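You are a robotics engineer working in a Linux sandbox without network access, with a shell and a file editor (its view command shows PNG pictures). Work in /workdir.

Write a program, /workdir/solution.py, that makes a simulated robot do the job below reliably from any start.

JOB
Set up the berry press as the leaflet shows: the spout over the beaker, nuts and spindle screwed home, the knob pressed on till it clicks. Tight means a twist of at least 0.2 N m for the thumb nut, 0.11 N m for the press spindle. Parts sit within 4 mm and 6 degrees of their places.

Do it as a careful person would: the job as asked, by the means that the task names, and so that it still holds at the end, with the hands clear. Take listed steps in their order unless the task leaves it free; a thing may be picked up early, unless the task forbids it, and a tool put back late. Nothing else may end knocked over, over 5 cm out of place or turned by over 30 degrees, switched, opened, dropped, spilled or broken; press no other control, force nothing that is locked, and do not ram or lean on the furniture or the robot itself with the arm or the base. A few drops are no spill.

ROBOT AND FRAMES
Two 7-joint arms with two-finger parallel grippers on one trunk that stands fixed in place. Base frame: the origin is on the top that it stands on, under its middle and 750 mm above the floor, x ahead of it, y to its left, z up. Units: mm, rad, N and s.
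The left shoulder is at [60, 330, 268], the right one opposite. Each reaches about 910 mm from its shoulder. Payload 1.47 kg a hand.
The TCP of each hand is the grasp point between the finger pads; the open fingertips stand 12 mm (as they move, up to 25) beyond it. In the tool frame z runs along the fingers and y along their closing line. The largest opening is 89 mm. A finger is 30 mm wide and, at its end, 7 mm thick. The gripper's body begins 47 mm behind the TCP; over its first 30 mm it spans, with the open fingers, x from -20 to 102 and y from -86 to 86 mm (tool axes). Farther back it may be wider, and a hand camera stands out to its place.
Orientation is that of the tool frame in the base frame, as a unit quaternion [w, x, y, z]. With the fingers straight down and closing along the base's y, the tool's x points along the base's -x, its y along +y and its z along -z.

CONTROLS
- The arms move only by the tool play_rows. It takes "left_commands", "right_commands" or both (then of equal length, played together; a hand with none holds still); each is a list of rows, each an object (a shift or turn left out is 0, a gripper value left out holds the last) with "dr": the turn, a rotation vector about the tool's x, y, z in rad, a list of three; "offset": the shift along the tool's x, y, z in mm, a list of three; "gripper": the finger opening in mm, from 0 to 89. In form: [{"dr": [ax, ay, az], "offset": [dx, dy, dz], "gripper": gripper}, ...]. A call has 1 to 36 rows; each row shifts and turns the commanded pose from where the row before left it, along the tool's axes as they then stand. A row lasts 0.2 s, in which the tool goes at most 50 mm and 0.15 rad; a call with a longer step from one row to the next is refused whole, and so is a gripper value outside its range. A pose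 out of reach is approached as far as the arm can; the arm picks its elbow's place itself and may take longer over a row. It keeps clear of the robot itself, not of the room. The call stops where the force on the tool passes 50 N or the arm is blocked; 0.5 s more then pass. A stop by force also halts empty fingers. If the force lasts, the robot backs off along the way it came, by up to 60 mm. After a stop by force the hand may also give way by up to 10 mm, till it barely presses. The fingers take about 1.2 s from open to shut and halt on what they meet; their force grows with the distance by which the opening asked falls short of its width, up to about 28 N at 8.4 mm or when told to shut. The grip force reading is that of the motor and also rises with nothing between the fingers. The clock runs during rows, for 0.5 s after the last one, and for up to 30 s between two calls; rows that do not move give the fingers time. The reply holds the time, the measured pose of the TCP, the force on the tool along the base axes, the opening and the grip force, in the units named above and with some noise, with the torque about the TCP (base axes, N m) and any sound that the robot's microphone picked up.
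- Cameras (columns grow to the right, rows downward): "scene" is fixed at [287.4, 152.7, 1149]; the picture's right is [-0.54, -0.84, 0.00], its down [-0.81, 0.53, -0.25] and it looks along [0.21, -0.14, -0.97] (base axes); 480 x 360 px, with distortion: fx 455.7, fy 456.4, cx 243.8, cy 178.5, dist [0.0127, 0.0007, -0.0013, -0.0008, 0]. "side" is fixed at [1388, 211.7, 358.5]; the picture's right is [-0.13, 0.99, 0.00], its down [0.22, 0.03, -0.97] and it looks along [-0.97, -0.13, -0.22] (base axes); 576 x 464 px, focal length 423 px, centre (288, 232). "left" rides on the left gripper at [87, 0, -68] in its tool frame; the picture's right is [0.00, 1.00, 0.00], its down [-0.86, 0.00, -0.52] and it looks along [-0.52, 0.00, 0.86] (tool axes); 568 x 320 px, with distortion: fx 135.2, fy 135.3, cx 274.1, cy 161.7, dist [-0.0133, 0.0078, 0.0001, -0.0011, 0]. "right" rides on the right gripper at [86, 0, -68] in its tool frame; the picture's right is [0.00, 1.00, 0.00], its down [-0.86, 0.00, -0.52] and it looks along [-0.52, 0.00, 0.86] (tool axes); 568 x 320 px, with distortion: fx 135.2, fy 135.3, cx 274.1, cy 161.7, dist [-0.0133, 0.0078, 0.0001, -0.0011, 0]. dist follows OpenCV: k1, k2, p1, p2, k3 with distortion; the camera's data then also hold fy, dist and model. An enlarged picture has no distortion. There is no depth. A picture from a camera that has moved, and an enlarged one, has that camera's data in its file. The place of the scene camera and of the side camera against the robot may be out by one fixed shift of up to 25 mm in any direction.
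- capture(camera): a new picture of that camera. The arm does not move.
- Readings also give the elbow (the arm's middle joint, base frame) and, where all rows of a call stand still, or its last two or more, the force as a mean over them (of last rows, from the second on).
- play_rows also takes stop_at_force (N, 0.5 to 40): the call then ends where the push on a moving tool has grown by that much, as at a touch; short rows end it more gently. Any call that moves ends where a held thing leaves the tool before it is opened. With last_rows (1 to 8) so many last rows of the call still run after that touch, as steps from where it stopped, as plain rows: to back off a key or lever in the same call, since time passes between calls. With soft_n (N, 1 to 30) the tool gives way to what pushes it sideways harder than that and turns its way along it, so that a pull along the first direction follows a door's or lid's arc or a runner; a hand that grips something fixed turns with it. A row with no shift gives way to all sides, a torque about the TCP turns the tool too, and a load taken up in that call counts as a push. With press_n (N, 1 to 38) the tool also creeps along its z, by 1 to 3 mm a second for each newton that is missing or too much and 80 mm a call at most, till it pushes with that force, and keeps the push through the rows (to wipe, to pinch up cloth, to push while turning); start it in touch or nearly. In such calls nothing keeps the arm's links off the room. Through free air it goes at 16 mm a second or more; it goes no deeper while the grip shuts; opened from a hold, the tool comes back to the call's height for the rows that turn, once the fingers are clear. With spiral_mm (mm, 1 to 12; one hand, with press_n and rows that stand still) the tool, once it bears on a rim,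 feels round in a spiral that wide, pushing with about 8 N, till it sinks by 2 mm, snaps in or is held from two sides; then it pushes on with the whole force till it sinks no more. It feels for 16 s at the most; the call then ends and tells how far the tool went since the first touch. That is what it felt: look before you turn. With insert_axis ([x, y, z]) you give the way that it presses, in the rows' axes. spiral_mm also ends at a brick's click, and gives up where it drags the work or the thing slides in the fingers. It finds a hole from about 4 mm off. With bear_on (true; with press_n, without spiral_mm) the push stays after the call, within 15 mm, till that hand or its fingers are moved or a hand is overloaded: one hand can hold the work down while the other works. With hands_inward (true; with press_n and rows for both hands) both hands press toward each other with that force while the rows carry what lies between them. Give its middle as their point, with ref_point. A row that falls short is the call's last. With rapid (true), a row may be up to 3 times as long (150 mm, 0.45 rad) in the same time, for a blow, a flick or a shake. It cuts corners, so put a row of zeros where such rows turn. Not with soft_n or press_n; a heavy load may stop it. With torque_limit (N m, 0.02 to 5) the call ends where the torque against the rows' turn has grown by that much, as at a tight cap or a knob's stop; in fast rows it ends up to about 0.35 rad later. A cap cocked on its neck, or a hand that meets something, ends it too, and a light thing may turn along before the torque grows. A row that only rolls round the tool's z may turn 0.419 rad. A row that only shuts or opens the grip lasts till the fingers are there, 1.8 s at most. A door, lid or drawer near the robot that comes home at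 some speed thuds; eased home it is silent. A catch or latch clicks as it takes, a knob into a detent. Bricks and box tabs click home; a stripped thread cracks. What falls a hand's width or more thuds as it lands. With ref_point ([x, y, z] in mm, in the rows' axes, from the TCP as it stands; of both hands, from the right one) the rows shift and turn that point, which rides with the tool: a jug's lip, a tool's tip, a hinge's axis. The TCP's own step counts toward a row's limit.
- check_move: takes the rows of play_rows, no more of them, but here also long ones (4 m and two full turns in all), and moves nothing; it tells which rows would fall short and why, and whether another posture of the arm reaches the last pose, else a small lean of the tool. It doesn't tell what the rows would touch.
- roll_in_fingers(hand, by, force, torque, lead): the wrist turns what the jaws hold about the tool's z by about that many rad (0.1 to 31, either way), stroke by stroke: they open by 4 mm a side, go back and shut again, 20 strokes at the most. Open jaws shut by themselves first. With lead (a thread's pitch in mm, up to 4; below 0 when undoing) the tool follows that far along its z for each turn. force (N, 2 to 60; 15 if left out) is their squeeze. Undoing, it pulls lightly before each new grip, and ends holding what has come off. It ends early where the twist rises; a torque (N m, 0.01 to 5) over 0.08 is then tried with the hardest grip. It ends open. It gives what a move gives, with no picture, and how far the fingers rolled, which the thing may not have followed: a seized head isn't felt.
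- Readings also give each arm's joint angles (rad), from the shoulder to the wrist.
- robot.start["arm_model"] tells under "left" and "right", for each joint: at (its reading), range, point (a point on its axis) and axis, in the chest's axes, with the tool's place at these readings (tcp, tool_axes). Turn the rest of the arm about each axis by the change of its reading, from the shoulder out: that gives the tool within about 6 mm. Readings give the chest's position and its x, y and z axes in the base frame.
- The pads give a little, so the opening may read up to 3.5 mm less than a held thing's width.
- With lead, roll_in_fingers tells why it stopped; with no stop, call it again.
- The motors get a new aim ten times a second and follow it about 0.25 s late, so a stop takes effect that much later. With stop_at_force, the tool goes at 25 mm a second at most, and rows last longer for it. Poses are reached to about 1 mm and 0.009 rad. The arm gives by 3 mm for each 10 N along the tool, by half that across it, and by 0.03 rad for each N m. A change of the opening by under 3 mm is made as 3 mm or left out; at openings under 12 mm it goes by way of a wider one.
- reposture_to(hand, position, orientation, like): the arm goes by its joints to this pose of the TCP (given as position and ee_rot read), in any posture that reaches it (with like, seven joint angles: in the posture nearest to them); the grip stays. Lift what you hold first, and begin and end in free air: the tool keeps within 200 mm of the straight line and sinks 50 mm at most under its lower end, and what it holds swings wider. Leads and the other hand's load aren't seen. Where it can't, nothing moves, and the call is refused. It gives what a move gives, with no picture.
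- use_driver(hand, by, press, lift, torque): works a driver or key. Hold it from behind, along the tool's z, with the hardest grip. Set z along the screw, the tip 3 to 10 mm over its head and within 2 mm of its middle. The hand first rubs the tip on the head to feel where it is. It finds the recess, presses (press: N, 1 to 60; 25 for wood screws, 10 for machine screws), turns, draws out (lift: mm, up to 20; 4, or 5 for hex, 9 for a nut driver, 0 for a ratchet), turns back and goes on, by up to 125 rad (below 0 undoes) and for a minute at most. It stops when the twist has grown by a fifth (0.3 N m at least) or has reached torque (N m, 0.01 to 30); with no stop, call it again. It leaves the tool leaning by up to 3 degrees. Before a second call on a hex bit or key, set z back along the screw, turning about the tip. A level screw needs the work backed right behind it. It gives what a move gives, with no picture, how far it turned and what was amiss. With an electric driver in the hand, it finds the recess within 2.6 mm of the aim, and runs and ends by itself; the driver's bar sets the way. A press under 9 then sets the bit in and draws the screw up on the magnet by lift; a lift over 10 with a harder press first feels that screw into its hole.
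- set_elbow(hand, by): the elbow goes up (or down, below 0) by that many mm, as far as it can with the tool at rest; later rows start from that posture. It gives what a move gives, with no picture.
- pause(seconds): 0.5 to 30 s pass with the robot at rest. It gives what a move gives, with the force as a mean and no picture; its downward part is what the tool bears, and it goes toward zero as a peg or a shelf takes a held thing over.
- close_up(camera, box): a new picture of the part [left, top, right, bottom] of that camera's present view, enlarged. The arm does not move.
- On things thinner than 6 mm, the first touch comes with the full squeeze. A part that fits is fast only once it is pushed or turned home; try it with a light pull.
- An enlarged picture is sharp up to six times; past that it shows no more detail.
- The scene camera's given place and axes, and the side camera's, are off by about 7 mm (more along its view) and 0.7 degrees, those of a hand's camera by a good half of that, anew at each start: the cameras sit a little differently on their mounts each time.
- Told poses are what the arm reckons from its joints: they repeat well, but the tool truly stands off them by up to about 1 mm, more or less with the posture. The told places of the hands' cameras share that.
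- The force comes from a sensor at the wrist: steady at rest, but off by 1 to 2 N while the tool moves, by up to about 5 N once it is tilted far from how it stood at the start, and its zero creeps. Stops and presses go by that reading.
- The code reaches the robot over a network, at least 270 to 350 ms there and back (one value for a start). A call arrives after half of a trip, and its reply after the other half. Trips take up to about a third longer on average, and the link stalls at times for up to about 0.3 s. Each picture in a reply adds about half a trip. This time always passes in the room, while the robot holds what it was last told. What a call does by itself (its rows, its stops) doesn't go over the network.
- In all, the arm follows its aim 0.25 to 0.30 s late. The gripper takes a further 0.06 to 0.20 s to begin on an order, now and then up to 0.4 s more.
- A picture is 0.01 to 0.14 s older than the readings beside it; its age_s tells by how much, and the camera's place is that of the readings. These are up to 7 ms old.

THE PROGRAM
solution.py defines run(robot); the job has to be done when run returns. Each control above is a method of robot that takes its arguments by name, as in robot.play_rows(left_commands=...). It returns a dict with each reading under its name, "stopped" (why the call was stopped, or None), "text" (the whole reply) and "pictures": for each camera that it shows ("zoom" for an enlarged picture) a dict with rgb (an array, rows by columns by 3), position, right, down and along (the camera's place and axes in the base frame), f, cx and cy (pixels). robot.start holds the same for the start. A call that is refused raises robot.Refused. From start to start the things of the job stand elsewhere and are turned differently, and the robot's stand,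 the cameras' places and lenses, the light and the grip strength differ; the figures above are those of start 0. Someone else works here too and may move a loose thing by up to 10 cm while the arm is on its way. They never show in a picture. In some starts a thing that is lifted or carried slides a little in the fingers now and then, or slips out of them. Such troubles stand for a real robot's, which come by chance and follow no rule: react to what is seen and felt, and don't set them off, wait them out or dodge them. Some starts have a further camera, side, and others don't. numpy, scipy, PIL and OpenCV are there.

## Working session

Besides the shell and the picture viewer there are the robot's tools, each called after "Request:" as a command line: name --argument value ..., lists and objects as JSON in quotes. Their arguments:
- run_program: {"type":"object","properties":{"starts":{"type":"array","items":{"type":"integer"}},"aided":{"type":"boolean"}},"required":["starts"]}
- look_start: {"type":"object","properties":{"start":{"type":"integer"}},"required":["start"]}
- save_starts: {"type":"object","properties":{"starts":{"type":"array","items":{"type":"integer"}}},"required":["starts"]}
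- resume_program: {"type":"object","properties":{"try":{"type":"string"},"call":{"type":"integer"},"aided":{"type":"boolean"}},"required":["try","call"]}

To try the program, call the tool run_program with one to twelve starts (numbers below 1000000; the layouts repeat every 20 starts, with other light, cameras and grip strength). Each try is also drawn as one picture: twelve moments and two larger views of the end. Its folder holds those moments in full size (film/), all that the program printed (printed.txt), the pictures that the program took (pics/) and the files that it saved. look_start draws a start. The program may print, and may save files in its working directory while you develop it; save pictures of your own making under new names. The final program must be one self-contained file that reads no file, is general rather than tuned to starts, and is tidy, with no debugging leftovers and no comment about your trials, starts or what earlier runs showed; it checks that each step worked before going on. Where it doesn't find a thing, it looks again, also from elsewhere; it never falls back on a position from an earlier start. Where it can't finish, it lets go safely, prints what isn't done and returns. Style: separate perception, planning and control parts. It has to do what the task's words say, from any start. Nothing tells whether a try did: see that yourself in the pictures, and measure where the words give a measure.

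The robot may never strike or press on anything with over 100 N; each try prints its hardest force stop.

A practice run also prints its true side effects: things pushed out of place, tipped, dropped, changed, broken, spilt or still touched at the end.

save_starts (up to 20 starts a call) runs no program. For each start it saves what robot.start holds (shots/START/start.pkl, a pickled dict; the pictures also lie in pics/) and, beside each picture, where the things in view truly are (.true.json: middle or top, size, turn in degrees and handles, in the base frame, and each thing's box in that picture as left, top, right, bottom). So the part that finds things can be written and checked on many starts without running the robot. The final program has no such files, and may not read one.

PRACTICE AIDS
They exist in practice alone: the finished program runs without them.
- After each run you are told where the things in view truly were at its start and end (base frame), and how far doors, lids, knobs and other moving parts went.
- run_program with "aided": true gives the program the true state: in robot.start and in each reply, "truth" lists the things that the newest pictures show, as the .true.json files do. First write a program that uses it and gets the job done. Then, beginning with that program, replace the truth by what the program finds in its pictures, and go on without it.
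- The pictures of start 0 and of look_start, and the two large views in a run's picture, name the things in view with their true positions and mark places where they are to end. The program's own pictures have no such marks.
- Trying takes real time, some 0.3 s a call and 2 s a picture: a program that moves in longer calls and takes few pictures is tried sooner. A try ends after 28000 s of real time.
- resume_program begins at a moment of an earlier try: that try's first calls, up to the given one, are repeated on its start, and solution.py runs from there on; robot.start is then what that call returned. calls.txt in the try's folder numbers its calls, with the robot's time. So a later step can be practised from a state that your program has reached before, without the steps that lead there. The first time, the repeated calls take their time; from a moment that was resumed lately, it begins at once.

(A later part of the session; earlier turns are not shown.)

```bash
cd /workdir; cat src/30_plan.py src/40_control.py
```

```text
# ======================================================================================
# Planning: which grip, and in which posture
# ======================================================================================

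TRAVEL_HEIGHT = 330.0
STRAIGHT_RISE = 90.0
LAST_LOOK = 40.0
WRIST_LIMIT = 2.95
WRIST_SWING = np.radians(150)
EASY = 5.0
# Spheres round the upper arm, with a margin: how far along it, how far to its inner side, and the radius.
UPPER_ARM = ((20, 90, 42), (105, 95, 67), (105, 40, 63), (160, 0, 55), (225, 0, 50), (290, 0, 50))
# Lookouts over the mat, in the stand's frame: x, y and the side that the camera is on.
SWEEPS = [[(x, -95, -np.pi / 2) for x in (0, -290, 290)],
          [(-130, 0, np.pi), (-300, -30, np.pi), (130, 0, 0), (300, -30, 0), (0, -170, 0)],
          [(x, y, -np.pi / 2) for y in (-170, 20) for x in (-360, -150, 150, 360)]]


def leaflet_steps(workplace):
    """Each part with its seat, in the leaflet's order."""
    stand, nuts = workplace.stand, workplace.all_of(NUT)
    beaker, pan, basket, plate, beam, spindle, knob = (
        workplace.all_of(kind)[0] for kind in (BEAKER, PAN, BASKET, PLATE, BEAM, SPINDLE, KNOB))
    block_seat = Seat(workplace.block, Pose(), BLOCK_HEIGHT, SPINDLE_SIDE_GRIPS)
    return [(beaker, Seat(stand, Pose(RECESS), 4.3, BEAKER.grips)),
            (pan, Seat(stand, Pose(Z * DISH_FLOOR), 4, PAN.grips, [0.0])),
            (basket, Seat(pan, Pose(Z * 4), 6, BASKET.grips)),
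            (plate, Seat(basket, Pose(Z * 42), 18, PLATE.grips)),
            (beam, Seat(stand, Pose(Z * POST_SHOULDER), STUD_TOP - POST_SHOULDER, BEAM.grips, [0.0, np.pi],
                        pegs=(vec(-POST_OFFSET, 0, 12), vec(POST_OFFSET, 0, 12)))),
            *[(nut, Seat(beam, Pose((x, 0, 21.6)), 5.8, NUT_TOP_GRIPS, thread=Thread(1.25, 7.4, 0.3, 0.4)))
              for nut, x in zip(nuts, (POST_OFFSET, -POST_OFFSET))],
            (spindle, Seat(beam, Pose(Z * 8.7), 5.3, SPINDLE_TOP_GRIPS, thread=Thread(SPINDLE_PITCH, 14.8, 0.18, 0.15),
                           via=block_seat)),
            (knob, Seat(beam, Pose(Z * 61), 10, KNOB.grips, clicks=True))]


class Arm:
    """The kinematics of one arm, and the room that its links take."""

    def __init__(self, model, chest):
        self.given = np.array(model["at"], float)
        self.limits = np.array(model["range"], float)
        self.points = chest @ model["point"]
        self.axes = np.array([unit(chest.R @ axis) for axis in np.array(model["axis"], float)])
        self.tool = chest @ Pose(model["tcp"], np.array(model["tool_axes"], float).T)
        self.shoulder = self.points[0]
        self.sense = np.sign(self.axes[0][2])
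        self.span = np.linalg.norm(self.points[3] - self.shoulder) + np.linalg.norm(self.points[5] - self.points[3])

    def forward(self, joints):
        """The tool's pose, and a point and the axis of each joint."""
        moved, points, axes = Pose(), [], []
        for point, axis, angle in zip(self.points, self.axes, joints - self.given):
            points.append(moved @ point)
            axes.append(moved.R @ axis)
            R = turn(axis * angle)
            moved = moved @ Pose(point - R @ point, R)
        return moved @ self.tool, np.array(points), np.array(axes)

    def posture(self, pose):
        """The joint angles with the elbow up that reach a pose with some room to spare, or None."""
        wrist = pose.p - 270 * pose.R[:, 2]
        if np.linalg.norm(wrist - self.shoulder) > self.span + 80:
            return None
        out = bearing(wrist - self.shoulder)
        roll = wrap(out - bearing(np.cross(Z, pose.R[:, 1])))
        joints = np.array([self.sense * out, 0.3, 0, 1.3, 0, 1.4, self.sense * roll])
        for _ in range(30):
            tool, points, axes = self.forward(joints)
            error = np.r_[(pose.p - tool.p) / 300, turn_of(pose.R @ tool.R.T), -0.3 * joints[2]]
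            if np.abs(error).max() < 5e-4:
                joints[6] = wrap(joints[6])
                stretch = np.linalg.norm(points[5] - self.shoulder)
                return joints if abs(joints[6]) < WRIST_LIMIT and stretch < self.span - 6 and joints[3] > 0.4 else None
            J = np.vstack([np.cross(axes, tool.p - points).T / 300, axes.T, 0.3 * np.eye(7)[2]])
            step = J.T @ np.linalg.solve(J @ J.T + 1e-4 * np.eye(7), error)
            joints = joints + step * min(1, 0.5 / np.abs(step).max())
            joints[:6] = np.clip(joints[:6], self.limits[:6, 0] + 0.1, self.limits[:6, 1] - 0.1)
        return None

    def spheres(self, joints):
        """The upper arm bulges inward near the shoulder; the elbow and the wrist bulge outward."""
        _, points, axes = self.forward(joints)
        along, inward = unit(points[2] - points[1]), self.sense * axes
        upper = [np.r_[points[1] + s * along + side * inward[1], radius] for s, side, radius in UPPER_ARM]
        lower = [points[3] + share * (points[5] - points[3]) for share in np.linspace(0, 1, 6)]
        lower += [points[3] - 60 * inward[3], points[5] - 60 * inward[5], points[6]]
        return np.vstack([upper, np.c_[lower, np.full(len(lower), 42.0)]])


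@dataclass
class Visit:
    """A pose near the table, with the pose at travel height from which the arm goes down to it."""
    pose: Pose
    hover: Pose
    joints: np.ndarray
    cost: float


@dataclass
class Transfer:
    seat: Seat
    grip: Grip
    pick: Visit
    place: Visit
    cost: float


class Planner:
    """Chooses the cheapest of the ways to do a step.  Poses near those in shunned have gone wrong before."""

    def __init__(self, arm, workplace):
        self.arm, self.workplace = arm, workplace
        self.shunned = []

    def posture(self, pose):
        """The joint angles for a pose, if the arm reaches it and stays clear of the leaflet's top; else None."""
        joints, stand = self.arm.posture(pose), self.workplace.stand.pose
        if joints is None or (stand and LEAFLET.at(stand).gap(self.arm.spheres(joints)) < 0):
            return None
        return joints

    def hover(self, pose):
        """A pose at travel height over the given one, drawn in toward the shoulder as far as need be."""
        inward = heading(bearing(self.arm.shoulder - pose.p))
        for pull in range(0, 200, 25):
            hover = pose.at_height(max(TRAVEL_HEIGHT, pose.p[2])).shifted(pull * inward)
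            joints = self.posture(hover)
            if joints is not None:
                return hover, joints
        return None, None

    def crowding(self, pose, opening, obstacles):
        """The cost of the hand's nearness to things on its way straight down to a pose."""
        hand = spheres_at(pose, hand_spheres(opening))
        if min((hand[:, 2] - hand[:, 3]).min(), MAT.at(self.workplace.stand.pose).gap(hand)) < 0.5:
            return np.inf
        swept = np.vstack([hand + [0, 0, rise, 0] for rise in (0, 15, 35, 60, STRAIGHT_RISE, 140)])
        gaps = np.array([solid.gap(swept) for solid in obstacles])
        return 4 * np.exp(-gaps / 7).sum() if gaps.min() > 1 else np.inf

    def visit(self, pose, cost, obstacles, wrist):
        """Adds the cost of the arm's posture, with the wrist best at the given angle; None where it can't be had."""
        postures = [self.posture(pose.shifted(Z * rise)) for rise in (0, STRAIGHT_RISE)]
        if any(joints is None for joints in postures):
            return None
        hover, joints = self.hover(pose)
        if hover is None or abs(joints[6] - postures[0][6]) > 1.5:
            return None
        links = np.vstack([self.arm.spheres(q) for q in (*postures, joints)])
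        gaps = np.array([solid.gap(links) for solid in obstacles])
        slope = np.linspace(pose.p + Z * STRAIGHT_RISE, hover.p, 5)
        way_in = np.c_[slope, np.full(len(slope), 60.0)][2:-1]
        if gaps.min() < 0 or (flat_distance(pose.p, hover.p) > 1 and min(s.gap(way_in) for s in obstacles) < 0):
            return None
        stretch = np.exp((0.7 - min(q[3] for q in postures)) / 0.12)
        twist = 0.08 * (postures[0][6] - wrist) ** 2
        mishaps = 2 * sum(np.all(np.less(pose.gap(other), (30, 0.4))) for other in self.shunned)
        return Visit(pose, hover, joints, cost + np.exp(-gaps / 6).sum() + stretch + twist + mishaps)

    def best_visit(self, poses, opening, obstacles, extra=lambda pose: 0.0, wrist=0.0):
        costs = [self.crowding(pose, opening, obstacles) for pose in poses]
        ranked = [(cost + extra(pose), pose) for cost, pose in zip(costs, poses) if cost < np.inf]
        best = None
        for cost, pose in sorted(ranked, key=lambda entry: entry[0]):
            if best is not None and cost >= best.cost:
                break
            visit = self.visit(pose, cost, obstacles, wrist)
            if visit is not None and (best is None or visit.cost < best.cost):
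                best = visit
        return best

    def best_pick(self, part, start, grip):
        solids = self.workplace.solids(part)

        def blindness(pose):
            eye = pose @ vec(87, 0, -68) + Z * LAST_LOOK
            points = start @ part.kind.outline(start.inverse() @ eye)[0][::4]
            return 4 * hidden_by(solids, eye, points).mean()

        poses = [start.turned(angle) @ grip.pose for angle in part.kind.turns]
        poses = [pose for pose in poses if pose.R[2, 2] < -0.45 and abs(pose.R[2, 1]) < 0.3]
        return self.best_visit(poses, grip.opening, self.workplace.obstacles(part), blindness)

    def best_place(self, part, seat, grip):
        poses = [seat.pose.turned(angle) @ grip.pose for angle in seat.turns]
        wrist = WRIST_SWING if seat.thread else 0.0
        return self.best_visit(poses, grip.opening, self.workplace.obstacles(part), wrist=wrist)

    def transfer(self, part, start, seat):
        """The cheapest way to take a part from a pose to a seat, or None."""
        best = None
        for grip in sorted(seat.grips, key=lambda grip: grip.cost):
            if best is not None and grip.cost + 0.5 * best.place.cost >= best.cost:
                break
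            pick = self.best_pick(part, start, grip)
            place = pick and self.best_place(part, seat, grip)
            if place and (best is None or grip.cost + pick.cost + place.cost < best.cost):
                best = Transfer(seat, grip, pick, place, grip.cost + pick.cost + place.cost)
        return best

    def free_spots(self, part):
        """Spots on the mat, in the stand's frame: the roomiest first."""
        spots = np.array([vec(x, y, MAT_TOP) for x in (250, -250, 310, -310, 200, -200) for y in (-70, -20, -130)])
        points = self.workplace.stand.pose @ spots
        room = np.min([solid.distance(points) for solid in self.workplace.obstacles(part)], 0) - part.kind.radius
        return [spots[k] for k in np.argsort(-np.minimum(room, 80), kind="stable") if room[k] > 30]

    def stopover(self, part, seat):
        """A transfer to a free spot on the mat, with the cost of going on from there included; or None."""
        stand, rest, best = self.workplace.stand, part.kind.rest[0], None
        for spot in self.free_spots(part)[:3]:
            outward = bearing(stand.pose @ spot - self.arm.shoulder) - stand.pose.yaw
            for yaw in outward + np.array([0, 1, -1, 2, -2] if part.kind.symmetry else [0]):
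                turns = [0.0] if part.kind.symmetry else all_round(24)
                stop = Seat(stand, Pose.upright(spot, yaw) @ rest, 0, part.kind.grips, turns)
                onward = self.transfer(part, stop.pose, seat)
                there = onward and self.transfer(part, part.pose, stop)
                if there and (best is None or there.cost + onward.cost < best.cost):
                    best = replace(there, cost=there.cost + onward.cost)
                if there and onward.cost < EASY:
                    return best
        return best

    def tipping(self, part, tilt):
        """A transfer to a free spot on the mat that tips a part to the given tilt; or None."""
        kind, stand, best = part.kind, self.workplace.stand, None
        if np.sin(part.pose.tilt) > 0.2:
            part.pose = part.pose.turned(bearing(part.pose.R.T @ -Z))
        rest, (height, width), swing = kind.tipped(part.pose.tilt), kind.waist, part.pose.tilt - tilt
        if abs(swing) > 0.1:
            grips = grips_for_tipping(rest, Z * height, width, swing)
        else:
            grips = grips_on_lying(rest, Z * height, width, (0, 15, -15, 30, -30))
        grips = [grip for grip in grips if self.best_pick(part, part.pose, grip)]
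        for spot in self.free_spots(part)[:3]:
            for yaw in all_round(8):
                stop = Seat(stand, Pose.upright(spot + 3 * Z, yaw) @ kind.tipped(tilt), 0, grips, [0.0])
                there = self.transfer(part, part.pose, stop)
                if there and (best is None or there.cost < best.cost):
                    best = there
            if best is not None and best.place.cost < EASY:
                break
        return best

    def next_transfer(self, part, seat):
        """Straight to the seat, unless a stopover on the mat is much easier.

        A part that has fallen over is first tipped back, a quarter turn at a time, or taken to where there is room to.
        """
        if part.kind.tilts and part.pose.tilt > 0.3:
            return self.tipping(part, max(part.pose.tilt - np.pi / 2, 0)) or self.tipping(part, part.pose.tilt)
        if seat.via and part.pose.tilt > 0.5:
            seat = seat.via
        direct = self.transfer(part, part.pose, seat)
        if direct is not None and direct.cost < EASY + 3:
            return direct
        detour = self.stopover(part, seat)
        return detour if direct is None or (detour and detour.cost + 3 < direct.cost) else direct

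    def lookout(self, point, azimuth=None, height=TRAVEL_HEIGHT):
        """A pose and a posture from which the hand's camera sees a point from above."""
        outward = bearing(point - self.arm.shoulder)
        if azimuth is None or abs(wrap(azimuth - outward)) > 2.6:
            azimuth = outward
        return self.hover(Pose(point - 30 * heading(azimuth), looking_down(azimuth)).at_height(height))
# ======================================================================================
# Control: one hand, with its camera and its senses
# ======================================================================================

ROWS_PER_CALL = 36
ROW_SHIFT, ROW_TURN, ROW_ROLL = 40.0, 0.14, 0.4
SMALLEST_BOX = 96
GRIP_TOLERANCE = 4.0


class Mishap(Exception):
    """A step went wrong in a way that another attempt may mend."""


class Failure(Exception):
    """A step went wrong for good."""


class Hand:
    """aim is the pose that the arm was last told to take, pose the one that it reports."""

    def __init__(self, robot, side):
        self.robot, self.side = robot, side
        self.sounds = []
        self.read(robot.start)
        self.aim = self.pose
        self.lens = robot.start["pictures"][side]
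        self.camera_places = [self.pose.inverse() @ camera_pose(self.lens)]

    def read(self, reply):
        w, x, y, z = reply[f"{self.side}_ee_rot"]
        self.pose = Pose(reply[f"{self.side}_position"], Rotation.from_quat([x, y, z, w]).as_matrix())
        self.force = np.array(reply.get(f"{self.side}_mean force", reply[f"{self.side}_ft_force"]), float)
        self.torque = np.array(reply[f"{self.side}_ft_torque"], float)
        self.opening = float(reply[f"{self.side}_gripper_width"])
        self.joints = np.array(reply[f"{self.side}_joint angles"], float)
        if reply.get("heard"):
            self.sounds.append(str(reply["heard"]))
        return reply["stopped"] or next((key for key in reply if "out of reach" in key), None)

    def play(self, poses, opening=None, **options):
        """Leads the tool through poses, one a row; gives why it stopped early, or None."""
        for first in range(0, len(poses), ROWS_PER_CALL):
            path = [self.aim, *poses[first:first + ROWS_PER_CALL]]
            steps = [before.inverse() @ after for before, after in zip(path, path[1:])]
            rows = [{"offset": step.p.tolist(), "dr": turn_of(step.R).tolist()} for step in steps]
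            if opening is not None:
                rows[0]["gripper"] = float(opening)
            stopped = self.read(self.robot.play_rows(**{f"{self.side}_commands": rows}, **options))
            self.aim = self.pose if stopped else path[-1]
            if stopped:
                return stopped
        return None

    def line_to(self, target, step):
        distance, angle = self.aim.gap(target)
        count = max(int(np.ceil(max(distance / step, angle / ROW_TURN))), 1)
        return [self.aim.toward(target, (k + 1) / count) for k in range(count)]

    def move(self, target, step=ROW_SHIFT, opening=None):
        """Goes straight to a pose through free air, and eases in."""
        path = self.line_to(target, step)
        last_but_one = ([self.aim] + path)[-2]
        stopped = self.play(path[:-1] + [last_but_one.toward(target, 0.8), target, target], opening)
        if stopped:
            raise Mishap(f"a move was cut short: {stopped}")

    def feel(self, target, force, step):
        """Goes toward a pose till the push has grown by force; tells whether it touched."""
        aim = self.aim
        stopped = self.play(self.line_to(target, step), stop_at_force=force)
        if stopped and "force" not in stopped:
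            raise Mishap(f"a move was cut short: {stopped}")
        if stopped:
            way = target.p - aim.p
            self.aim = aim.toward(target, np.clip((self.pose.p - aim.p) @ way / (way @ way + 1e-9), 0, 1))
        return bool(stopped)

    def feel_round(self, radius):
        """From a touch on a rim, feels round in a spiral for the way down."""
        down = (self.aim.R.T @ -Z).tolist()
        self.read(self.robot.play_rows(**{f"{self.side}_commands": [{}] * 3}, press_n=5, spiral_mm=radius,
                                       insert_axis=down))
        self.aim = self.pose

    def travel(self, target, joints):
        """Goes by the joints to a pose at travel height, and into the given posture."""
        x, y, z, w = Rotation.from_matrix(target.R).as_quat().tolist()
        try:
            stopped = self.read(self.robot.reposture_to(hand=self.side, position=target.p.tolist(),
                                                        orientation=[w, x, y, z], like=joints.tolist()))
        except self.robot.Refused:
            self.move(target)
            return
        self.aim = self.pose if stopped else target
        if stopped:
            raise Mishap(f"a move was cut short: {stopped}")

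    def roll(self, angle, pace, centre, pitch=0.0, **options):
        """Rolls the tool about its z through a centre, along a thread's pitch; gives why it stopped, or None."""
        centre = self.aim.inverse() @ centre
        angles = np.linspace(0, angle, int(np.ceil(abs(angle) / pace)) + 1)[1:]
        return self.play([self.aim @ Pose(centre - turn(Z * a) @ centre + Z * pitch * a / (2 * np.pi), turn(Z * a))
                          for a in angles], **options)

    def set_opening(self, opening):
        self.play([self.aim], opening)

    def holds(self, width):
        return abs(self.opening - width) < min(GRIP_TOLERANCE, width / 2)

    def heard_click(self, since):
        return any("snap" in sound or "click" in sound for sound in self.sounds[since:])

    def rise(self, height, step=ROW_SHIFT):
        if self.aim.p[2] < height - 1:
            self.move(self.aim.at_height(height), step)

    @property
    def camera_place(self):
        """The told place of the camera in the tool frame, averaged over the noisy readings."""
        return Pose(np.mean([place.p for place in self.camera_places], 0),
                    Rotation.from_matrix([place.R for place in self.camera_places]).mean().as_matrix())

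    def photograph(self, points):
        """An enlarged picture that takes in the points.  The aim is set to where the tool then stood."""
        local = (self.pose @ self.camera_place).inverse() @ points
        pixels = local[:, :2] / np.maximum(local[:, 2:], 10) * self.lens["f"] + [self.lens["cx"], self.lens["cy"]]
        whole = np.array(np.shape(self.lens["rgb"])[1::-1])
        low, high = np.clip(pixels.min(0), 0, whole), np.clip(pixels.max(0), 0, whole)
        size = whole * max(((high - low) / whole).max(), SMALLEST_BOX / whole[0])
        corner = np.clip((low + high - size) / 2, 0, whole - size)
        box = [int(round(edge)) for edge in (*corner, *(corner + size))]
        picture = self.robot.close_up(camera=self.side, box=box)["pictures"]["zoom"]
        self.camera_places.append(self.pose.inverse() @ camera_pose(picture))
        self.aim = camera_pose(picture) @ self.camera_place.inverse()
        return picture
```

```bash
cd /workdir; cat src/50_scout.py src/60_job.py
```

```text
# ======================================================================================
# The job: looking round
# ======================================================================================


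def ring(centre, radius):
    return arc(centre, radius, 16)[0]


class Scout:
    """Takes the pictures, and keeps what is known of the workplace up to date."""

    def __init__(self, hand, planner):
        self.hand, self.planner, self.workplace = hand, planner, planner.workplace
        self.mount = Pose()

    def view(self, points):
        picture = self.hand.photograph(points)
        return View(picture, self.mount, [solid.at(self.hand.aim) for solid in hand_solids(self.hand.opening)])

    def go_over(self, point, azimuth=None, height=TRAVEL_HEIGHT):
        pose, joints = self.planner.lookout(point, azimuth, height)
        if pose is not None:
            self.hand.travel(pose, joints)

    def spot_stand(self):
        """The stand's rough pose, from the scene camera or else from the hand's."""
        robot = self.hand.robot
        height, width = np.shape(robot.start["pictures"]["scene"]["rgb"])[:2]
        for point in (vec(350, 350, 0), vec(450, 100, 0), vec(400, -150, 0), vec(600, 300, 0)):
            pose = find_stand(View(robot.close_up(camera="scene", box=[0, 0, width, height])["pictures"]["zoom"]))
            if pose is None:
                self.go_over(point, height=400)
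                pose = find_stand(self.view(ring(point, 300)))
            if pose is not None:
                return Pose.upright(pose.p * [1, 1, 0], pose.yaw)
        raise Failure("the stand of the press is nowhere to be seen")

    def measure_stand(self):
        """Finds the stand, and learns from three views of it how the hand's camera sits on its mount."""
        for swing in (0.0, 0.4, -0.4):
            rough, views = self.spot_stand(), []
            middle = rough @ vec(0, -25, 0)
            for side in (0, np.pi, -np.pi / 2):
                self.go_over(middle, rough.yaw + side + swing, 280)
                views.append(self.view(np.vstack([ring(middle + Z * BOARD_TOP, 150), ring(rough.p + Z * STUD_TOP, 100)])))
            stands = [find_stand(view) for view in views]
            if None not in stands:
                stand, mount, score = calibrate(views, stands)
                if score > STAND.plain:
                    self.workplace.stand.pose, self.mount = stand, mount
                    self.workplace.block.pose = stand @ Pose(BLOCK_PLACE)
                    return
        raise Failure("the stand of the press can't be measured")

    def sweep(self, lookouts):
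        """Views of the mat from lookouts, which are given in the stand's frame by a point and an azimuth."""
        stand, views = self.workplace.stand.pose, []
        for x, y, azimuth in lookouts:
            self.go_over(stand @ vec(x, y, 0), stand.yaw + azimuth)
            centre = Pose.upright(stand @ vec(x, y, 30), self.hand.aim.yaw)
            views += [self.view(centre @ (CORNERS * (120, 170, 0) + X * ahead)) for ahead in (70, -150)]
        return views

    def survey(self):
        """Finds the parts, from more and more lookouts till all are seen."""
        for lookouts in SWEEPS:
            views = self.sweep(lookouts)
            self.place_block(views)
            for part in self.workplace.parts:
                part.pose = part.pose or find_part(views, part, self.workplace)
            if all(part.pose for part in self.workplace.parts):
                return

    def place_block(self, views):
        block = self.workplace.block
        views = [view.behind(self.workplace.solids(block)) for view in views]
        block.pose = best_sighting([locate_part(views, BLOCK, block.pose)], BLOCK.plain) or block.pose

    def follow_stand(self):
        """Sees whether the stand has been shifted, and with it all that is fitted to it."""
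        workplace = self.workplace
        middle = workplace.stand.pose @ vec(0, -25, BOARD_TOP)
        self.go_over(middle, height=TRAVEL_HEIGHT + 20)
        motion = stand_motion(self.view(np.vstack([ring(middle, 150), ring(middle + 170 * Z, 100)])), workplace)
        if np.linalg.norm(motion @ ring(middle, 90) - ring(middle, 90), axis=1).max() > 2:
            for thing in (workplace.stand, *[part for part in workplace.parts if part.fitted]):
                thing.pose = motion @ thing.pose

    def look_over(self, part, margin):
        """Looks down on a part's last known place and round it; tells whether it is there."""
        if part.pose is not None:
            self.go_over(part.pose.p, height=max(TRAVEL_HEIGHT, part.pose.p[2] + 170))
            part.pose = find_part([self.view(part.kind.bounds(part.pose, margin))], part, self.workplace)
        return part.pose is not None

    def search(self, part):
        """Looks for a part round its last place, and then all over the table; a closer look has to bear it out."""
        if self.look_over(part, 110) and self.look_over(part, 30):
            return
        for lookouts in 2 * SWEEPS:
            views = self.sweep(lookouts)
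            for loose in sorted(self.workplace.loose_parts, key=lambda loose: loose is part):
                loose.pose = find_part(views, loose, self.workplace) or loose.pose
            if self.look_over(part, 30):
                return
        raise Failure(f"the {part.kind.name} is nowhere to be seen")

    def close_look(self, part, keep_turn=False):
        """A part's pose as seen from where the hand is, or None if it isn't near its known place.

        Only from this near and from one side does it show which way round a small part has fallen.
        """
        view = self.view(part.kind.bounds(part.pose, 12)).behind(self.workplace.solids(part))
        sightings = [favoured(locate_part([view], part.kind, part.pose))]
        if part.handled and 90 in part.kind.tilts and not keep_turn:
            sightings.append(locate_part([view], part.kind, part.pose @ part.kind.reversal))
        seen = best_sighting(sightings, part.kind.plain - 0.08)
        return Pose(seen.p, part.pose.R) if seen and keep_turn else seen

    def line_up(self, part, held, transfer):
        """Sees anew where the held part and its seat are; gives the pose that the part is to take."""
        seat, kind, hand = transfer.seat, part.kind, self.hand
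        expected = hand.aim @ held
        view = self.view(np.vstack([kind.bounds(expected, 10), kind.bounds(seat.nearest(expected), 20)]))
        part.pose = hand.aim @ held
        turned_over = abs(transfer.pick.pose.R[2, 2] - transfer.place.pose.R[2, 2]) > 0.3
        views = [view.behind(self.workplace.solids(part))]
        seen = locate_in_hand(views, kind, part.pose, transfer.grip, hand.aim, turned_over)
        part.pose = best_sighting([seen], FAINT) or part.pose
        if seat.pegs:
            peg = min(seat.pose @ seat.pegs, key=lambda point: np.linalg.norm(point - view.camera.p))
            view = self.view(peg + 22 * CORNERS)
        return locate_seat([view.behind(self.workplace.solids(seat.base))], seat) @ seat.nearest(part.pose)
# ======================================================================================
# The job: putting the press together
# ======================================================================================

PARKING = -2.1
ROUNDS_PER_PART = 16
TOUCH = 4.0
LOOK_GAP, PEEK = 20.0, 30.0
STROKE_OPENING = 38.0
RISING_TWIST = 0.08
GIVE = 0.1
HARDEST_PRESS = 46.0
HOPS = [radius * heading(angle) for radius, count in ((1.8, 6), (3.4, 10)) for angle in all_round(count)]


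class Fitter:
    """Brings parts to their seats and makes them fast.  held is the held part's pose in the tool frame."""

    def __init__(self, hand, planner, scout):
        self.hand, self.planner, self.scout = hand, planner, scout
        self.held, self.heading_for = None, hand.aim

    def fit(self, part, seat):
        lost, bumped, trouble = part.pose is None, False, "it took too many moves"
        for _ in range(ROUNDS_PER_PART):
            transfer = None
            try:
                if bumped:
                    self.scout.follow_stand()
                if lost:
                    self.scout.search(part)
                lost, bumped, transfer = False, False, self.planner.next_transfer(part, seat)
                if transfer is None:
                    raise Mishap("no grip on it is within reach")
                if self.pick_up(part, transfer):
                    self.set_down(part, transfer)
                    if transfer.seat is seat:
                        self.finish(part, transfer)
                        part.fitted = True
                        return
                    self.let_go(transfer.grip)
                    lost = not transfer.seat.entry
                self.get_clear()
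            except Mishap as mishap:
                print(f"{part.kind.name}: {mishap}")
                lost, bumped, trouble = True, part.handled, str(mishap)
                self.planner.shunned.append(self.heading_for)
                self.recover(part, transfer)
        raise Failure(f"{part.kind.name}: {trouble}")

    def approach(self, visit, offset, opening=None):
        """Goes to a point above a visit's pose, feeling its way where things are near."""
        self.heading_for = visit.pose
        self.hand.travel(visit.hover, visit.joints)
        self.hand.move(visit.pose.shifted(offset).at_height(visit.pose.p[2] + STRAIGHT_RISE), opening=opening)
        if self.hand.feel(visit.pose.shifted(offset), 1.5 * TOUCH, 5):
            raise Mishap("something is in the way")

    def check_grip(self, grip):
        if not self.hand.holds(grip.width):
            raise Mishap("it isn't in the fingers")

    def pick_up(self, part, transfer):
        """Takes a part up to travel height and tells so, unless a last look has it lying the other way round."""
        hand, grip = self.hand, transfer.grip
        self.approach(transfer.pick, Z * LAST_LOOK, grip.opening)
        seen = self.scout.close_look(part)
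        if seen is None:
            raise Mishap("it isn't where it was")
        if seen.gap(part.pose)[1] > np.pi / 2:
            part.pose = seen
            return False
        grasp = seen @ part.pose.inverse() @ transfer.pick.pose
        part.pose = grasp @ grip.pose.inverse()
        hand.move(grasp.shifted(Z * LAST_LOOK))
        part.handled = True
        if hand.feel(grasp, 1.5 * TOUCH, 3):
            if hand.pose.p[2] > grasp.p[2] + 3:
                raise Mishap("the fingers met something on the way down")
            hand.play([grasp.at_height(hand.pose.p[2] + 1)])
        hand.set_opening(0)
        self.check_grip(grip)
        self.measure_hold(part, grip)
        hand.rise(grasp.p[2] + STRAIGHT_RISE, 12)
        self.check_grip(grip)
        hand.move(transfer.pick.hover, 25)
        self.check_grip(grip)
        return True

    def measure_hold(self, part, grip):
        """Tells how the gripped part sits in the hand.  The pads square the spindle better than a picture shows."""
        hand = self.hand
        part.pose = (hand.pose @ grip.pose.inverse()).at_height(part.pose.p[2])
        self.held = hand.pose.inverse() @ part.pose
        seen = part.kind is not SPINDLE and self.scout.close_look(part, keep_turn=part.kind is not BEAM)
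        if seen:
            self.held = hand.aim.inverse() @ seen

    def set_down(self, part, transfer):
        """Lines the part up with its seat by sight and lowers it by touch, till it goes all the way in."""
        hand, seat = self.hand, transfer.seat
        height, aside = Z * (seat.entry + LOOK_GAP), transfer.place.pose.R[:, 1] * PEEK * bool(seat.pegs)
        self.approach(transfer.place, height + aside)
        for _ in range(3):
            self.check_grip(transfer.grip)
            goal = self.scout.line_up(part, self.held, transfer)
            self.held = hand.aim.inverse() @ part.pose
            tool = goal @ self.held.inverse()
            hand.move(tool.shifted(height), 10)
            seated = self.lower(tool, seat)
            self.check_grip(transfer.grip)
            if seated:
                part.pose = goal.shifted((hand.pose.p - tool.p) * [1, 1, 0])
                return
            hand.move(tool.shifted(height).at_height(hand.aim.p[2] + LOOK_GAP), 10)
            hand.move(tool.shifted(height + aside), 10)
        raise Mishap("it doesn't go into its seat")

    def lower(self, tool, seat):
        """Lowers the held part till it stops; tells whether the tool got down to the given pose.

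        Small parts that catch on a rim are rubbed round it.  Long ones would tilt in the fingers
        or drag the stand, so they are lifted and tried a little to every side instead.
        """
        hand, small = self.hand, seat.thread or seat.clicks
        slack = 2 if seat.thread else max(seat.entry / 2, 2.5) if seat.entry else 10

        def caught(least=1 if seat.thread else min(slack, 3)):
            return seat.entry and least < hand.pose.p[2] - tool.p[2] < seat.entry + 5

        if not hand.feel(tool.shifted(Z * (seat.entry + 4)), TOUCH, 3):
            self.enter(tool, seat)
        if caught():
            hand.feel(tool.shifted(-Z * 8), TOUCH, 0.7)
        if caught() and small:
            hand.feel_round(4)
            hand.play([tool.toward(hand.aim, 0.5 if seat.thread else 1).at_height(hand.aim.p[2])])
        for offset in HOPS:
            if small or not caught(slack):
                break
            above = tool.shifted(offset).at_height(max(hand.pose.p[2] + 2, tool.p[2] + seat.entry + 3))
            hand.play([hand.aim.at_height(above.p[2])] * 2 + [above] * 2)
            self.enter(tool.shifted(offset), seat)
        return -(3 if seat.thread else 7.5) < hand.pose.p[2] - tool.p[2] < slack

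    def enter(self, tool, seat):
        """Creeps past the seat's rim, and goes on down to the first touch."""
        if not self.hand.feel(tool.shifted(Z * (seat.entry - 3)), TOUCH, 0.7):
            self.hand.feel(tool.shifted(-Z * 10), TOUCH, 1.5)

    def let_go(self, grip):
        self.held = None
        self.hand.set_opening(grip.opening)

    def finish(self, part, transfer):
        """Makes a part fast that has just been set down in its seat, and sees that it is in place."""
        hand, seat = self.hand, transfer.seat
        first_sound = len(hand.sounds)
        if seat.thread:
            self.screw_home(part, seat.thread, transfer.grip)
        self.let_go(transfer.grip)
        hand.rise(hand.aim.p[2] + LAST_LOOK + 20, 15)
        if not seat.thread:
            self.inspect(part, seat)
        if seat.clicks:
            self.press_home(part, first_sound)
        self.get_clear()

    def inspect(self, part, seat):
        seen = self.scout.close_look(part, keep_turn=True)
        if seen is None:
            raise Mishap("it isn't to be seen in its seat")
        part.pose = part.pose.shifted((seen.p - part.pose.p) * [1, 1, 0])
        if flat_distance(seen.p, seat.pose.p) > 3.2:
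            raise Mishap("it sits off its place")

    def screw_home(self, part, thread, grip):
        """Turns the held part down its thread, stroke by stroke, till it takes the twist.

        After each stroke the middle of the turns gives way to what pushes the hand aside.
        """
        hand, top, sunk = self.hand, part.pose.p[2], 0.0
        self.held = None
        while sunk < thread.travel + 3 * thread.pitch:
            wrist = hand.joints[6]
            stopped = hand.roll(wrist + WRIST_SWING, thread.pace, part.pose.p, thread.pitch, torque_limit=RISING_TWIST)
            turned = wrist - hand.joints[6]
            sunk += turned * thread.pitch / (2 * np.pi)
            aside = np.clip(GIVE * hand.force, -1, 1)
            part.pose = part.pose.turned(-turned).shifted(aside).at_height(top - min(sunk, thread.travel))
            slack = self.regrip(part, grip)
            if stopped and self.tighten(part.pose.p, slack + thread.torque):
                if sunk < thread.travel - 3.5:
                    raise Failure(f"{part.kind.name}: it jams on its thread")
                part.pose = (hand.aim @ grip.pose.inverse()).at_height(top - thread.travel)
                return
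        raise Failure(f"{part.kind.name}: it turns and never gets tight")

    def regrip(self, part, grip):
        """Opens, turns back by sixths of a turn and shuts again; gives the twist that is read with nothing held."""
        hand = self.hand
        hand.set_opening(STROKE_OPENING)
        hand.aim = hand.pose
        hand.play([Pose(part.pose.p + Z * grip.pose.p[2], looking_down(hand.aim.yaw))])
        sixths = np.floor((WRIST_SWING + 0.1 - hand.joints[6]) / (np.pi / 3))
        hand.roll(-sixths * np.pi / 3, ROW_ROLL, hand.aim.p)
        slack = hand.torque[2]
        hand.set_opening(0)
        self.check_grip(grip)
        return slack

    def tighten(self, centre, twist):
        """Turns on in small steps; tells whether the twist was reached, and read twice in a row."""
        reached = False
        for _ in range(16):
            self.hand.roll(0.01 if reached else 0.035, ROW_ROLL, centre)
            if reached and self.hand.torque[2] >= twist:
                return True
            reached = self.hand.torque[2] >= twist
        return False

    def press_home(self, knob, first_sound):
        """Presses on the knob with the shut fingertips, harder and harder, till it clicks."""
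        hand = self.hand
        touch = Pose(knob.pose.p + Z * (KNOB_HEIGHT + finger_reach(0)), looking_down(hand.aim.yaw))
        hand.move(touch.shifted(Z * 25))
        hand.set_opening(0)
        unloaded = hand.force
        hand.feel(touch.shifted(-Z * 6), TOUCH, 2)
        for _ in range(40):
            push = hand.force - unloaded
            if hand.heard_click(first_sound) or push[2] > HARDEST_PRESS or hand.pose.p[2] < touch.p[2] - 8:
                break
            straightening = 0.25 * push * [1, 1, 0]
            if hand.play([hand.aim.shifted(straightening - Z * (1.5 if push[2] < 38 else 0.8))] * 2):
                break
        hand.move(touch.shifted(Z * 25), 8)
        if not hand.heard_click(first_sound):
            raise Failure("knob: it doesn't click")

    def recover(self, part, transfer):
        """Puts a part that is still held back where it came from, and takes the empty hand up."""
        hand = self.hand
        if self.held is not None:
            hand.set_opening(0)
            if hand.opening > 1:
                self.put_back(part, transfer)
        if transfer is not None:
            self.let_go(transfer.grip)
        self.get_clear()

    def put_back(self, part, transfer):
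        hand, pick = self.hand, transfer.pick
        self.get_clear()
        part.pose = pick.pose @ transfer.grip.pose.inverse()
        with suppress(Mishap):
            self.approach(pick, Z * LOOK_GAP)
            hand.feel(pick.pose.shifted(-Z * 5), TOUCH, 2)

    def get_clear(self):
        """Goes straight up, and on to travel height, as far as the arm can."""
        hand = self.hand
        with suppress(Mishap):
            hand.rise(min(hand.aim.p[2] + STRAIGHT_RISE, TRAVEL_HEIGHT + 20), 20)
        hover, _ = self.planner.hover(hand.aim)
        with suppress(Mishap):
            hand.move(hover or hand.aim.at_height(max(hand.aim.p[2], TRAVEL_HEIGHT)))


def park_other_arm(robot, chest):
    """Takes the right arm out of the way; gives the solids that the left one has to keep clear of.

    Its shoulder is turned half round and bent backward, so that the bulge there faces away from the mat.
    """
    hand, arm = Hand(robot, "right"), Arm(robot.start["arm_model"]["right"], chest)
    parking = Pose(arm.shoulder + 520 * heading(PARKING), looking_down(PARKING)).at_height(450)
    joints = arm.posture(parking)
    joints[:3] = joints[0] + 2.9, -joints[1], -2.9
    hand.rise(400)
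    hand.travel(parking, joints)
    upper_arm = [Solid.cylinder(r, (z - r, z + r), x, y) for x, y, z, r in arm.spheres(hand.joints)[:len(UPPER_ARM)]]
    return upper_arm + [Solid.cylinder(63, (0, 320), *arm.shoulder[:2]),
                        Solid.cylinder(35, (0, 1200), 25, 0), Solid.cylinder(60, (0, 120), 25, 0)]


def run(robot):
    chest = Pose(robot.start["chest position"], np.array(robot.start["chest axes"], float).T)
    workplace, hand = Workplace(), Hand(robot, "left")
    planner = Planner(Arm(robot.start["arm_model"]["left"], chest), workplace)
    scout = Scout(hand, planner)
    fitter = Fitter(hand, planner, scout)
    steps = leaflet_steps(workplace)
    try:
        workplace.robot_solids = park_other_arm(robot, chest)
        hand.rise(TRAVEL_HEIGHT)
        scout.measure_stand()
        scout.survey()
        for part, seat in steps:
            fitter.fit(part, seat)
            print(f"{part.kind.name}: in place")
    except (Mishap, Failure, robot.Refused) as trouble:
        print(f"Stopped: {trouble}")
        print("Not done:", ", ".join(part.kind.name for part, _ in steps if not part.fitted))
        hand.set_opening(min(hand.opening + 12, 89))
        fitter.get_clear()
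```

```bash
cd /workdir; cat build.py ed.py x_dbg.py x_quiet.py x_exp.py u.py ev.sh
```

```text
import glob,sys
def build(extra=(),out='solution.py'):
    src='\n\n'.join(open(f).read().strip('\n')+'\n' for f in sorted(glob.glob('/workdir/src/*.py'))+list(extra))
    open('/workdir/'+out,'w').write(src)
if __name__=='__main__':
    build(out='sol.py')
    if len(sys.argv)>1: build([a for a in sys.argv[1:] if a!='final'])
def sub(f,a,b,n=1):
    p='/workdir/src/'+f+'.py'; s=open(p).read(); assert s.count(a)>=1,(f,a); assert n!=1 or s.count(a)==1,(f,a,s.count(a)); open(p,'w').write(s.replace(a,b))
# ---- development logging (not part of the final program) ----
import time as _time
np.set_printoptions(precision=1, suppress=True, linewidth=200)
_N={'beaker':'juice beaker','pan':'juice pan','basket':'currant basket','plate':'pressing plate','beam':'cross beam','thumb nut':'thumb nut','spindle':'press spindle','knob':'star knob'}
_S={'truth':[], 't':0,'t0':_time.time()}
def _true(kind,near):
    c=[t for t in _S['truth'] if t['name']==_N.get(kind.name)]
    if not c: return None
    return min(c,key=lambda t:np.linalg.norm(np.array(t['centre'])-near.p))
def _cmp(kind,pose):
    t=_true(kind,pose)
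    if t is None: return '-'
    mid=pose@vec(0,-15 if kind is PAN else 0,{'beaker':20,'pan':12,'basket':30,'plate':17.85,'beam':7,'thumb nut':8,'spindle':38.5,'knob':13}[kind.name])
    y=''
    if kind.symmetry and pose.tilt<.3: y=' y%.1f'%np.degrees(wrap(pose.yaw-np.radians(t['yaw']),2*np.pi/kind.symmetry))
    return f"err{mid-np.array(t['centre'])}{y} tilt{np.degrees(pose.tilt):.1f}/{t['tilt']}"
_read=Hand.read
def _r(self,reply):
    if reply.get('truth'): _S['truth']=reply['truth']
    _S['t']=reply['time_s']; _S['stopped']=reply['stopped']
    if reply.get('heard'): print('   HEARD',reply['heard'],'t',_S['t'])
    return _read(self,reply)
Hand.read=_r
_ph=Hand.photograph
def _p(self,points):
    cu=self.robot.close_up
    class R:
        def close_up(s,**k):
            r=cu(**k)
            if r.get('truth'): _S['truth']=r['truth']
            return r
    rb=self.robot; self.robot=R()
    try: return _ph(self,points)
    finally: self.robot=rb
Hand.photograph=_p
_lp=locate_part
def locate_part(views,kind,pose):
    p,s=_lp(views,kind,pose)
    if _S.get('close'): print(f'  look {kind.name} s{s:.2f} d{p.p-pose.p} {_cmp(kind,p)}')
    return p,s
_cl=Scout.close_look
def _c(self,part,**k):
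    _S['close']=1
    try: return _cl(self,part,**k)
    finally: _S['close']=0
Scout.close_look=_c
_lh=locate_in_hand
def locate_in_hand(views,kind,pose,grip,tool,to):
    p,s=_lh(views,kind,pose,grip,tool,to)
    print(f'  hand s{s:.2f} d{(p.p-pose.p)} {np.degrees(turn_of(p.R@pose.R.T))} {_cmp(kind,p)}')
    return p,s
_ls=locate_seat
def locate_seat(views,seat):
    m=_ls(views,seat); print(f'  seat d{m@seat.pose.p-seat.pose.p} {np.degrees(m.yaw):.2f}'); return m
_lo=Fitter.lower
def _l(self,tool,seat):
    s=_lo(self,tool,seat); print(f'  lower {s} d{self.hand.pose.p-tool.p} F{self.hand.force} w{self.hand.opening}'); return s
Fitter.lower=_l
_fr=Hand.feel_round
def _f(self,radius):
    p=self.pose.p; t=_S['t']; _fr(self,radius); print(f'  SPIRAL d{self.pose.p-p} {_S["t"]-t:.0f}s',_S['stopped'])
Hand.feel_round=_f
_nt=Planner.next_transfer
def _n(self,part,seat):
    r=_nt(self,part,seat)
    if r: print(f'> {part.kind.name} t{_S["t"]:.0f} {"" if r.seat is seat else "VIA" if r.seat is seat.via else "STOP"} at{part.pose.p} w{r.grip.width:.0f}/{r.grip.opening:.0f} lean{np.degrees(np.arccos(-r.pick.pose.R[2,2])):.0f} cost {r.grip.cost:.1f}+{r.pick.cost:.1f}+{r.place.cost:.1f}')
    return r
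Planner.next_transfer=_n
_ro=Hand.roll
def _rl(self,angle,pace,centre,pitch=0.0,**o):
    j=self.joints[6]; s=_ro(self,angle,pace,centre,pitch,**o)
    if angle>0.1 and (s or abs(self.force[:2]).max()>5) or angle==0.01: print(f'   roll {j-self.joints[6]:.2f} z{self.pose.p[2]} F{self.force} T{self.torque[2]} w{self.opening}',(s or '')[-60:-40])
    return s
Hand.roll=_rl
_sv=Scout.survey
def _s(self):
    _sv(self); print('survey missing:',[p.kind.name for p in self.workplace.loose_parts if p.pose is None],'stand',self.workplace.stand.pose.p,'block',(self.workplace.stand.pose.inverse()@self.workplace.block.pose).p,'mount',self.mount.p,'t',_S['t'])
Scout.survey=_s
_pr=Fitter.press_home
def _pp(self,knob,fs):
    pl=self.hand.play
    def play(*a,**k):
        s=pl(*a,**k); _S['F']=max(_S.get('F',0),self.hand.force[2]); return s
    self.hand.play=play
    try: _pr(self,knob,fs)
    finally: del self.hand.play; print('   pressed',_S['F'])
Fitter.press_home=_pp
_ft=Fitter.fit
def _fit(self,part,seat):
    import pickle
    W=self.planner.workplace; P=lambda p:None if p is None else (p.p,p.R)
    pickle.dump(dict(t=_S['t'],things=[(P(t.pose),t.fitted) for t in [W.stand,W.block]+W.parts],mount=P(self.scout.mount),cam=P(self.hand.camera_place)),open(f'state{sum(p.fitted for p in W.parts)}.pkl','wb'))
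    _ft(self,part,seat); print(f'  real {_time.time()-_S["t0"]:.0f}s')
Fitter.fit=_fit
_rc=Fitter.recover
def _rcv(self,part,transfer):
    print('  RECOVER t',_S['t'],'tcp',self.hand.pose.p,'w',self.hand.opening,'was',None if part.pose is None else part.pose.p)
    _rc(self,part,transfer)
Fitter.recover=_rcv
_se=Scout.search
def _sea(self,part):
    try: _se(self,part)
    finally: print('  SEARCHED',None if part.pose is None else (part.pose.p,_cmp(part.kind,part.pose)),'TRUE',[(t['centre'],t['tilt']) for t in _S['truth'] if t['name']==_N[part.kind.name]])
Scout.search=_sea
_en=Fitter.enter
def _e(self,tool,seat):
    _en(self,tool,seat); d=self.hand.pose.p-tool.p
    if d[2]>3: print(f'   ENTER stop d{d}')
Fitter.enter=_e
_sm=stand_motion
def stand_motion(view,workplace):
    m=_sm(view,workplace); p=workplace.stand.pose.p; print(f'  STANDMOTION d{m@p-p} {np.degrees(m.yaw):.2f}'); return m
_read2=Hand.read
def _r2(self,reply):
    if reply['stopped']: open('stops.txt','a').write(f"{reply['time_s']} {reply[self.side+'_position']} {reply[self.side+'_ft_force']} {reply['stopped']}\n")
    return _read2(self,reply)
Hand.read=_r2
import builtins
def print(*a,**k):
    with open('log.txt','a') as f: builtins.print(*a,file=f,**k)
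def run(robot):
    chest = Pose(robot.start["chest position"], np.array(robot.start["chest axes"], float).T)
    W, hand = Workplace(), Hand(robot, "left")
    P = Planner(Arm(robot.start["arm_model"]["left"], chest), W); S = Scout(hand, P); F = Fitter(hand, P, S)
    W.robot_solids = park_other_arm(robot, chest); hand.rise(TRAVEL_HEIGHT); S.measure_stand(); S.survey()
    rng=np.random.default_rng(int(robot.start['pictures']['scene']['f']*100))
    for part in [W.all_of(NUT)[0],W.all_of(KNOB)[0],W.all_of(BEAKER)[0],W.all_of(NUT)[1],W.all_of(PLATE)[0]]:
        try:
            spot=P.free_spots(part)[0]; seat=Seat(W.stand,Pose(spot),0,part.kind.grips)
            tr=P.transfer(part,part.pose,seat)
            F.pick_up(part,tr); F.approach(tr.place,Z*130)
            a=rng.uniform(0,2*np.pi); ang=rng.uniform(.3,.7)
            hand.move(Pose(hand.aim.p,turn(heading(a)*ang)@hand.aim.R)); F.let_go(tr.grip); hand.set_opening(min(89,tr.grip.opening+20)); F.get_clear()
            part.pose=seat.pose; t0=_S['t']; S.search(part)
            fell=_true(part.kind,part.pose); print('FELL',fell)
            tr=None
            seat=Seat(W.stand,Pose(P.free_spots(part)[1]),0,part.kind.grips)
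            F.fit(part,seat); part.fitted=False; S.look_over(part,30); e=_true(part.kind,part.pose)
            builtins.print(part.kind.name,'fell',fell['centre'],fell['tilt'],'end tilt',e['tilt'],round(_S['t']-t0))
        except (Mishap,Failure) as e:
            builtins.print(part.kind.name,'FAILED',e,_S['t']); F.held=None; hand.set_opening(60); F.get_clear()
from tp import *
import glob
def pics(run):
    d=glob.glob(f'runs/{run}')[0]; out=[]
    for f in sorted(glob.glob(d+'/pics/*zoom.png'),key=lambda f:int(f.split('/')[-1].split('_')[0])):
        p=json.load(open(f[:-4]+'.json')); p['file']=f; out.append(p)
    return out
def load(p):
    p['rgb']=cv2.imread(p['file'])[...,::-1].copy(); return p
def state(run,n,i):
    s=pickle.load(open(f'runs/{run}/state{n}.pkl','rb')); W,P=setup(i%20)
    for t,(p,f) in zip([W.stand,W.block]+W.parts,s['things']): t.pose=p and Pose(*p); t.fitted=f
    return W,P,Pose(*s['mount']),Pose(*s['cam'])
def hview(p,mount,cam,opening=89):
    return View(load(p),mount,[s.at(camera_pose(p)@cam.inverse()) for s in hand_solids(opening)])
def crop(v,point,half=50,sc=3,items=()):
    c=v.project(point); im=overlay(v,items,sc); h=int(half*v.scale(point)*sc); x,y=(c*sc).astype(int)
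    im=cv2.copyMakeBorder(im,h,h,h,h,0); return cv2.resize(im[y:y+2*h,x:x+2*h],(320,320),interpolation=cv2.INTER_CUBIC)
for d in runs/$1_start*; do echo "== $d"; grep -nE "^[a-z ]+: |RECOVER|SEARCHED|Stopped|Not done|HEARD|lower False|missing|Traceback|Error" $d/printed.txt | grep -v "in place" | grep -v "HEARD snap" | cut -c1-${2:-170}; done
```

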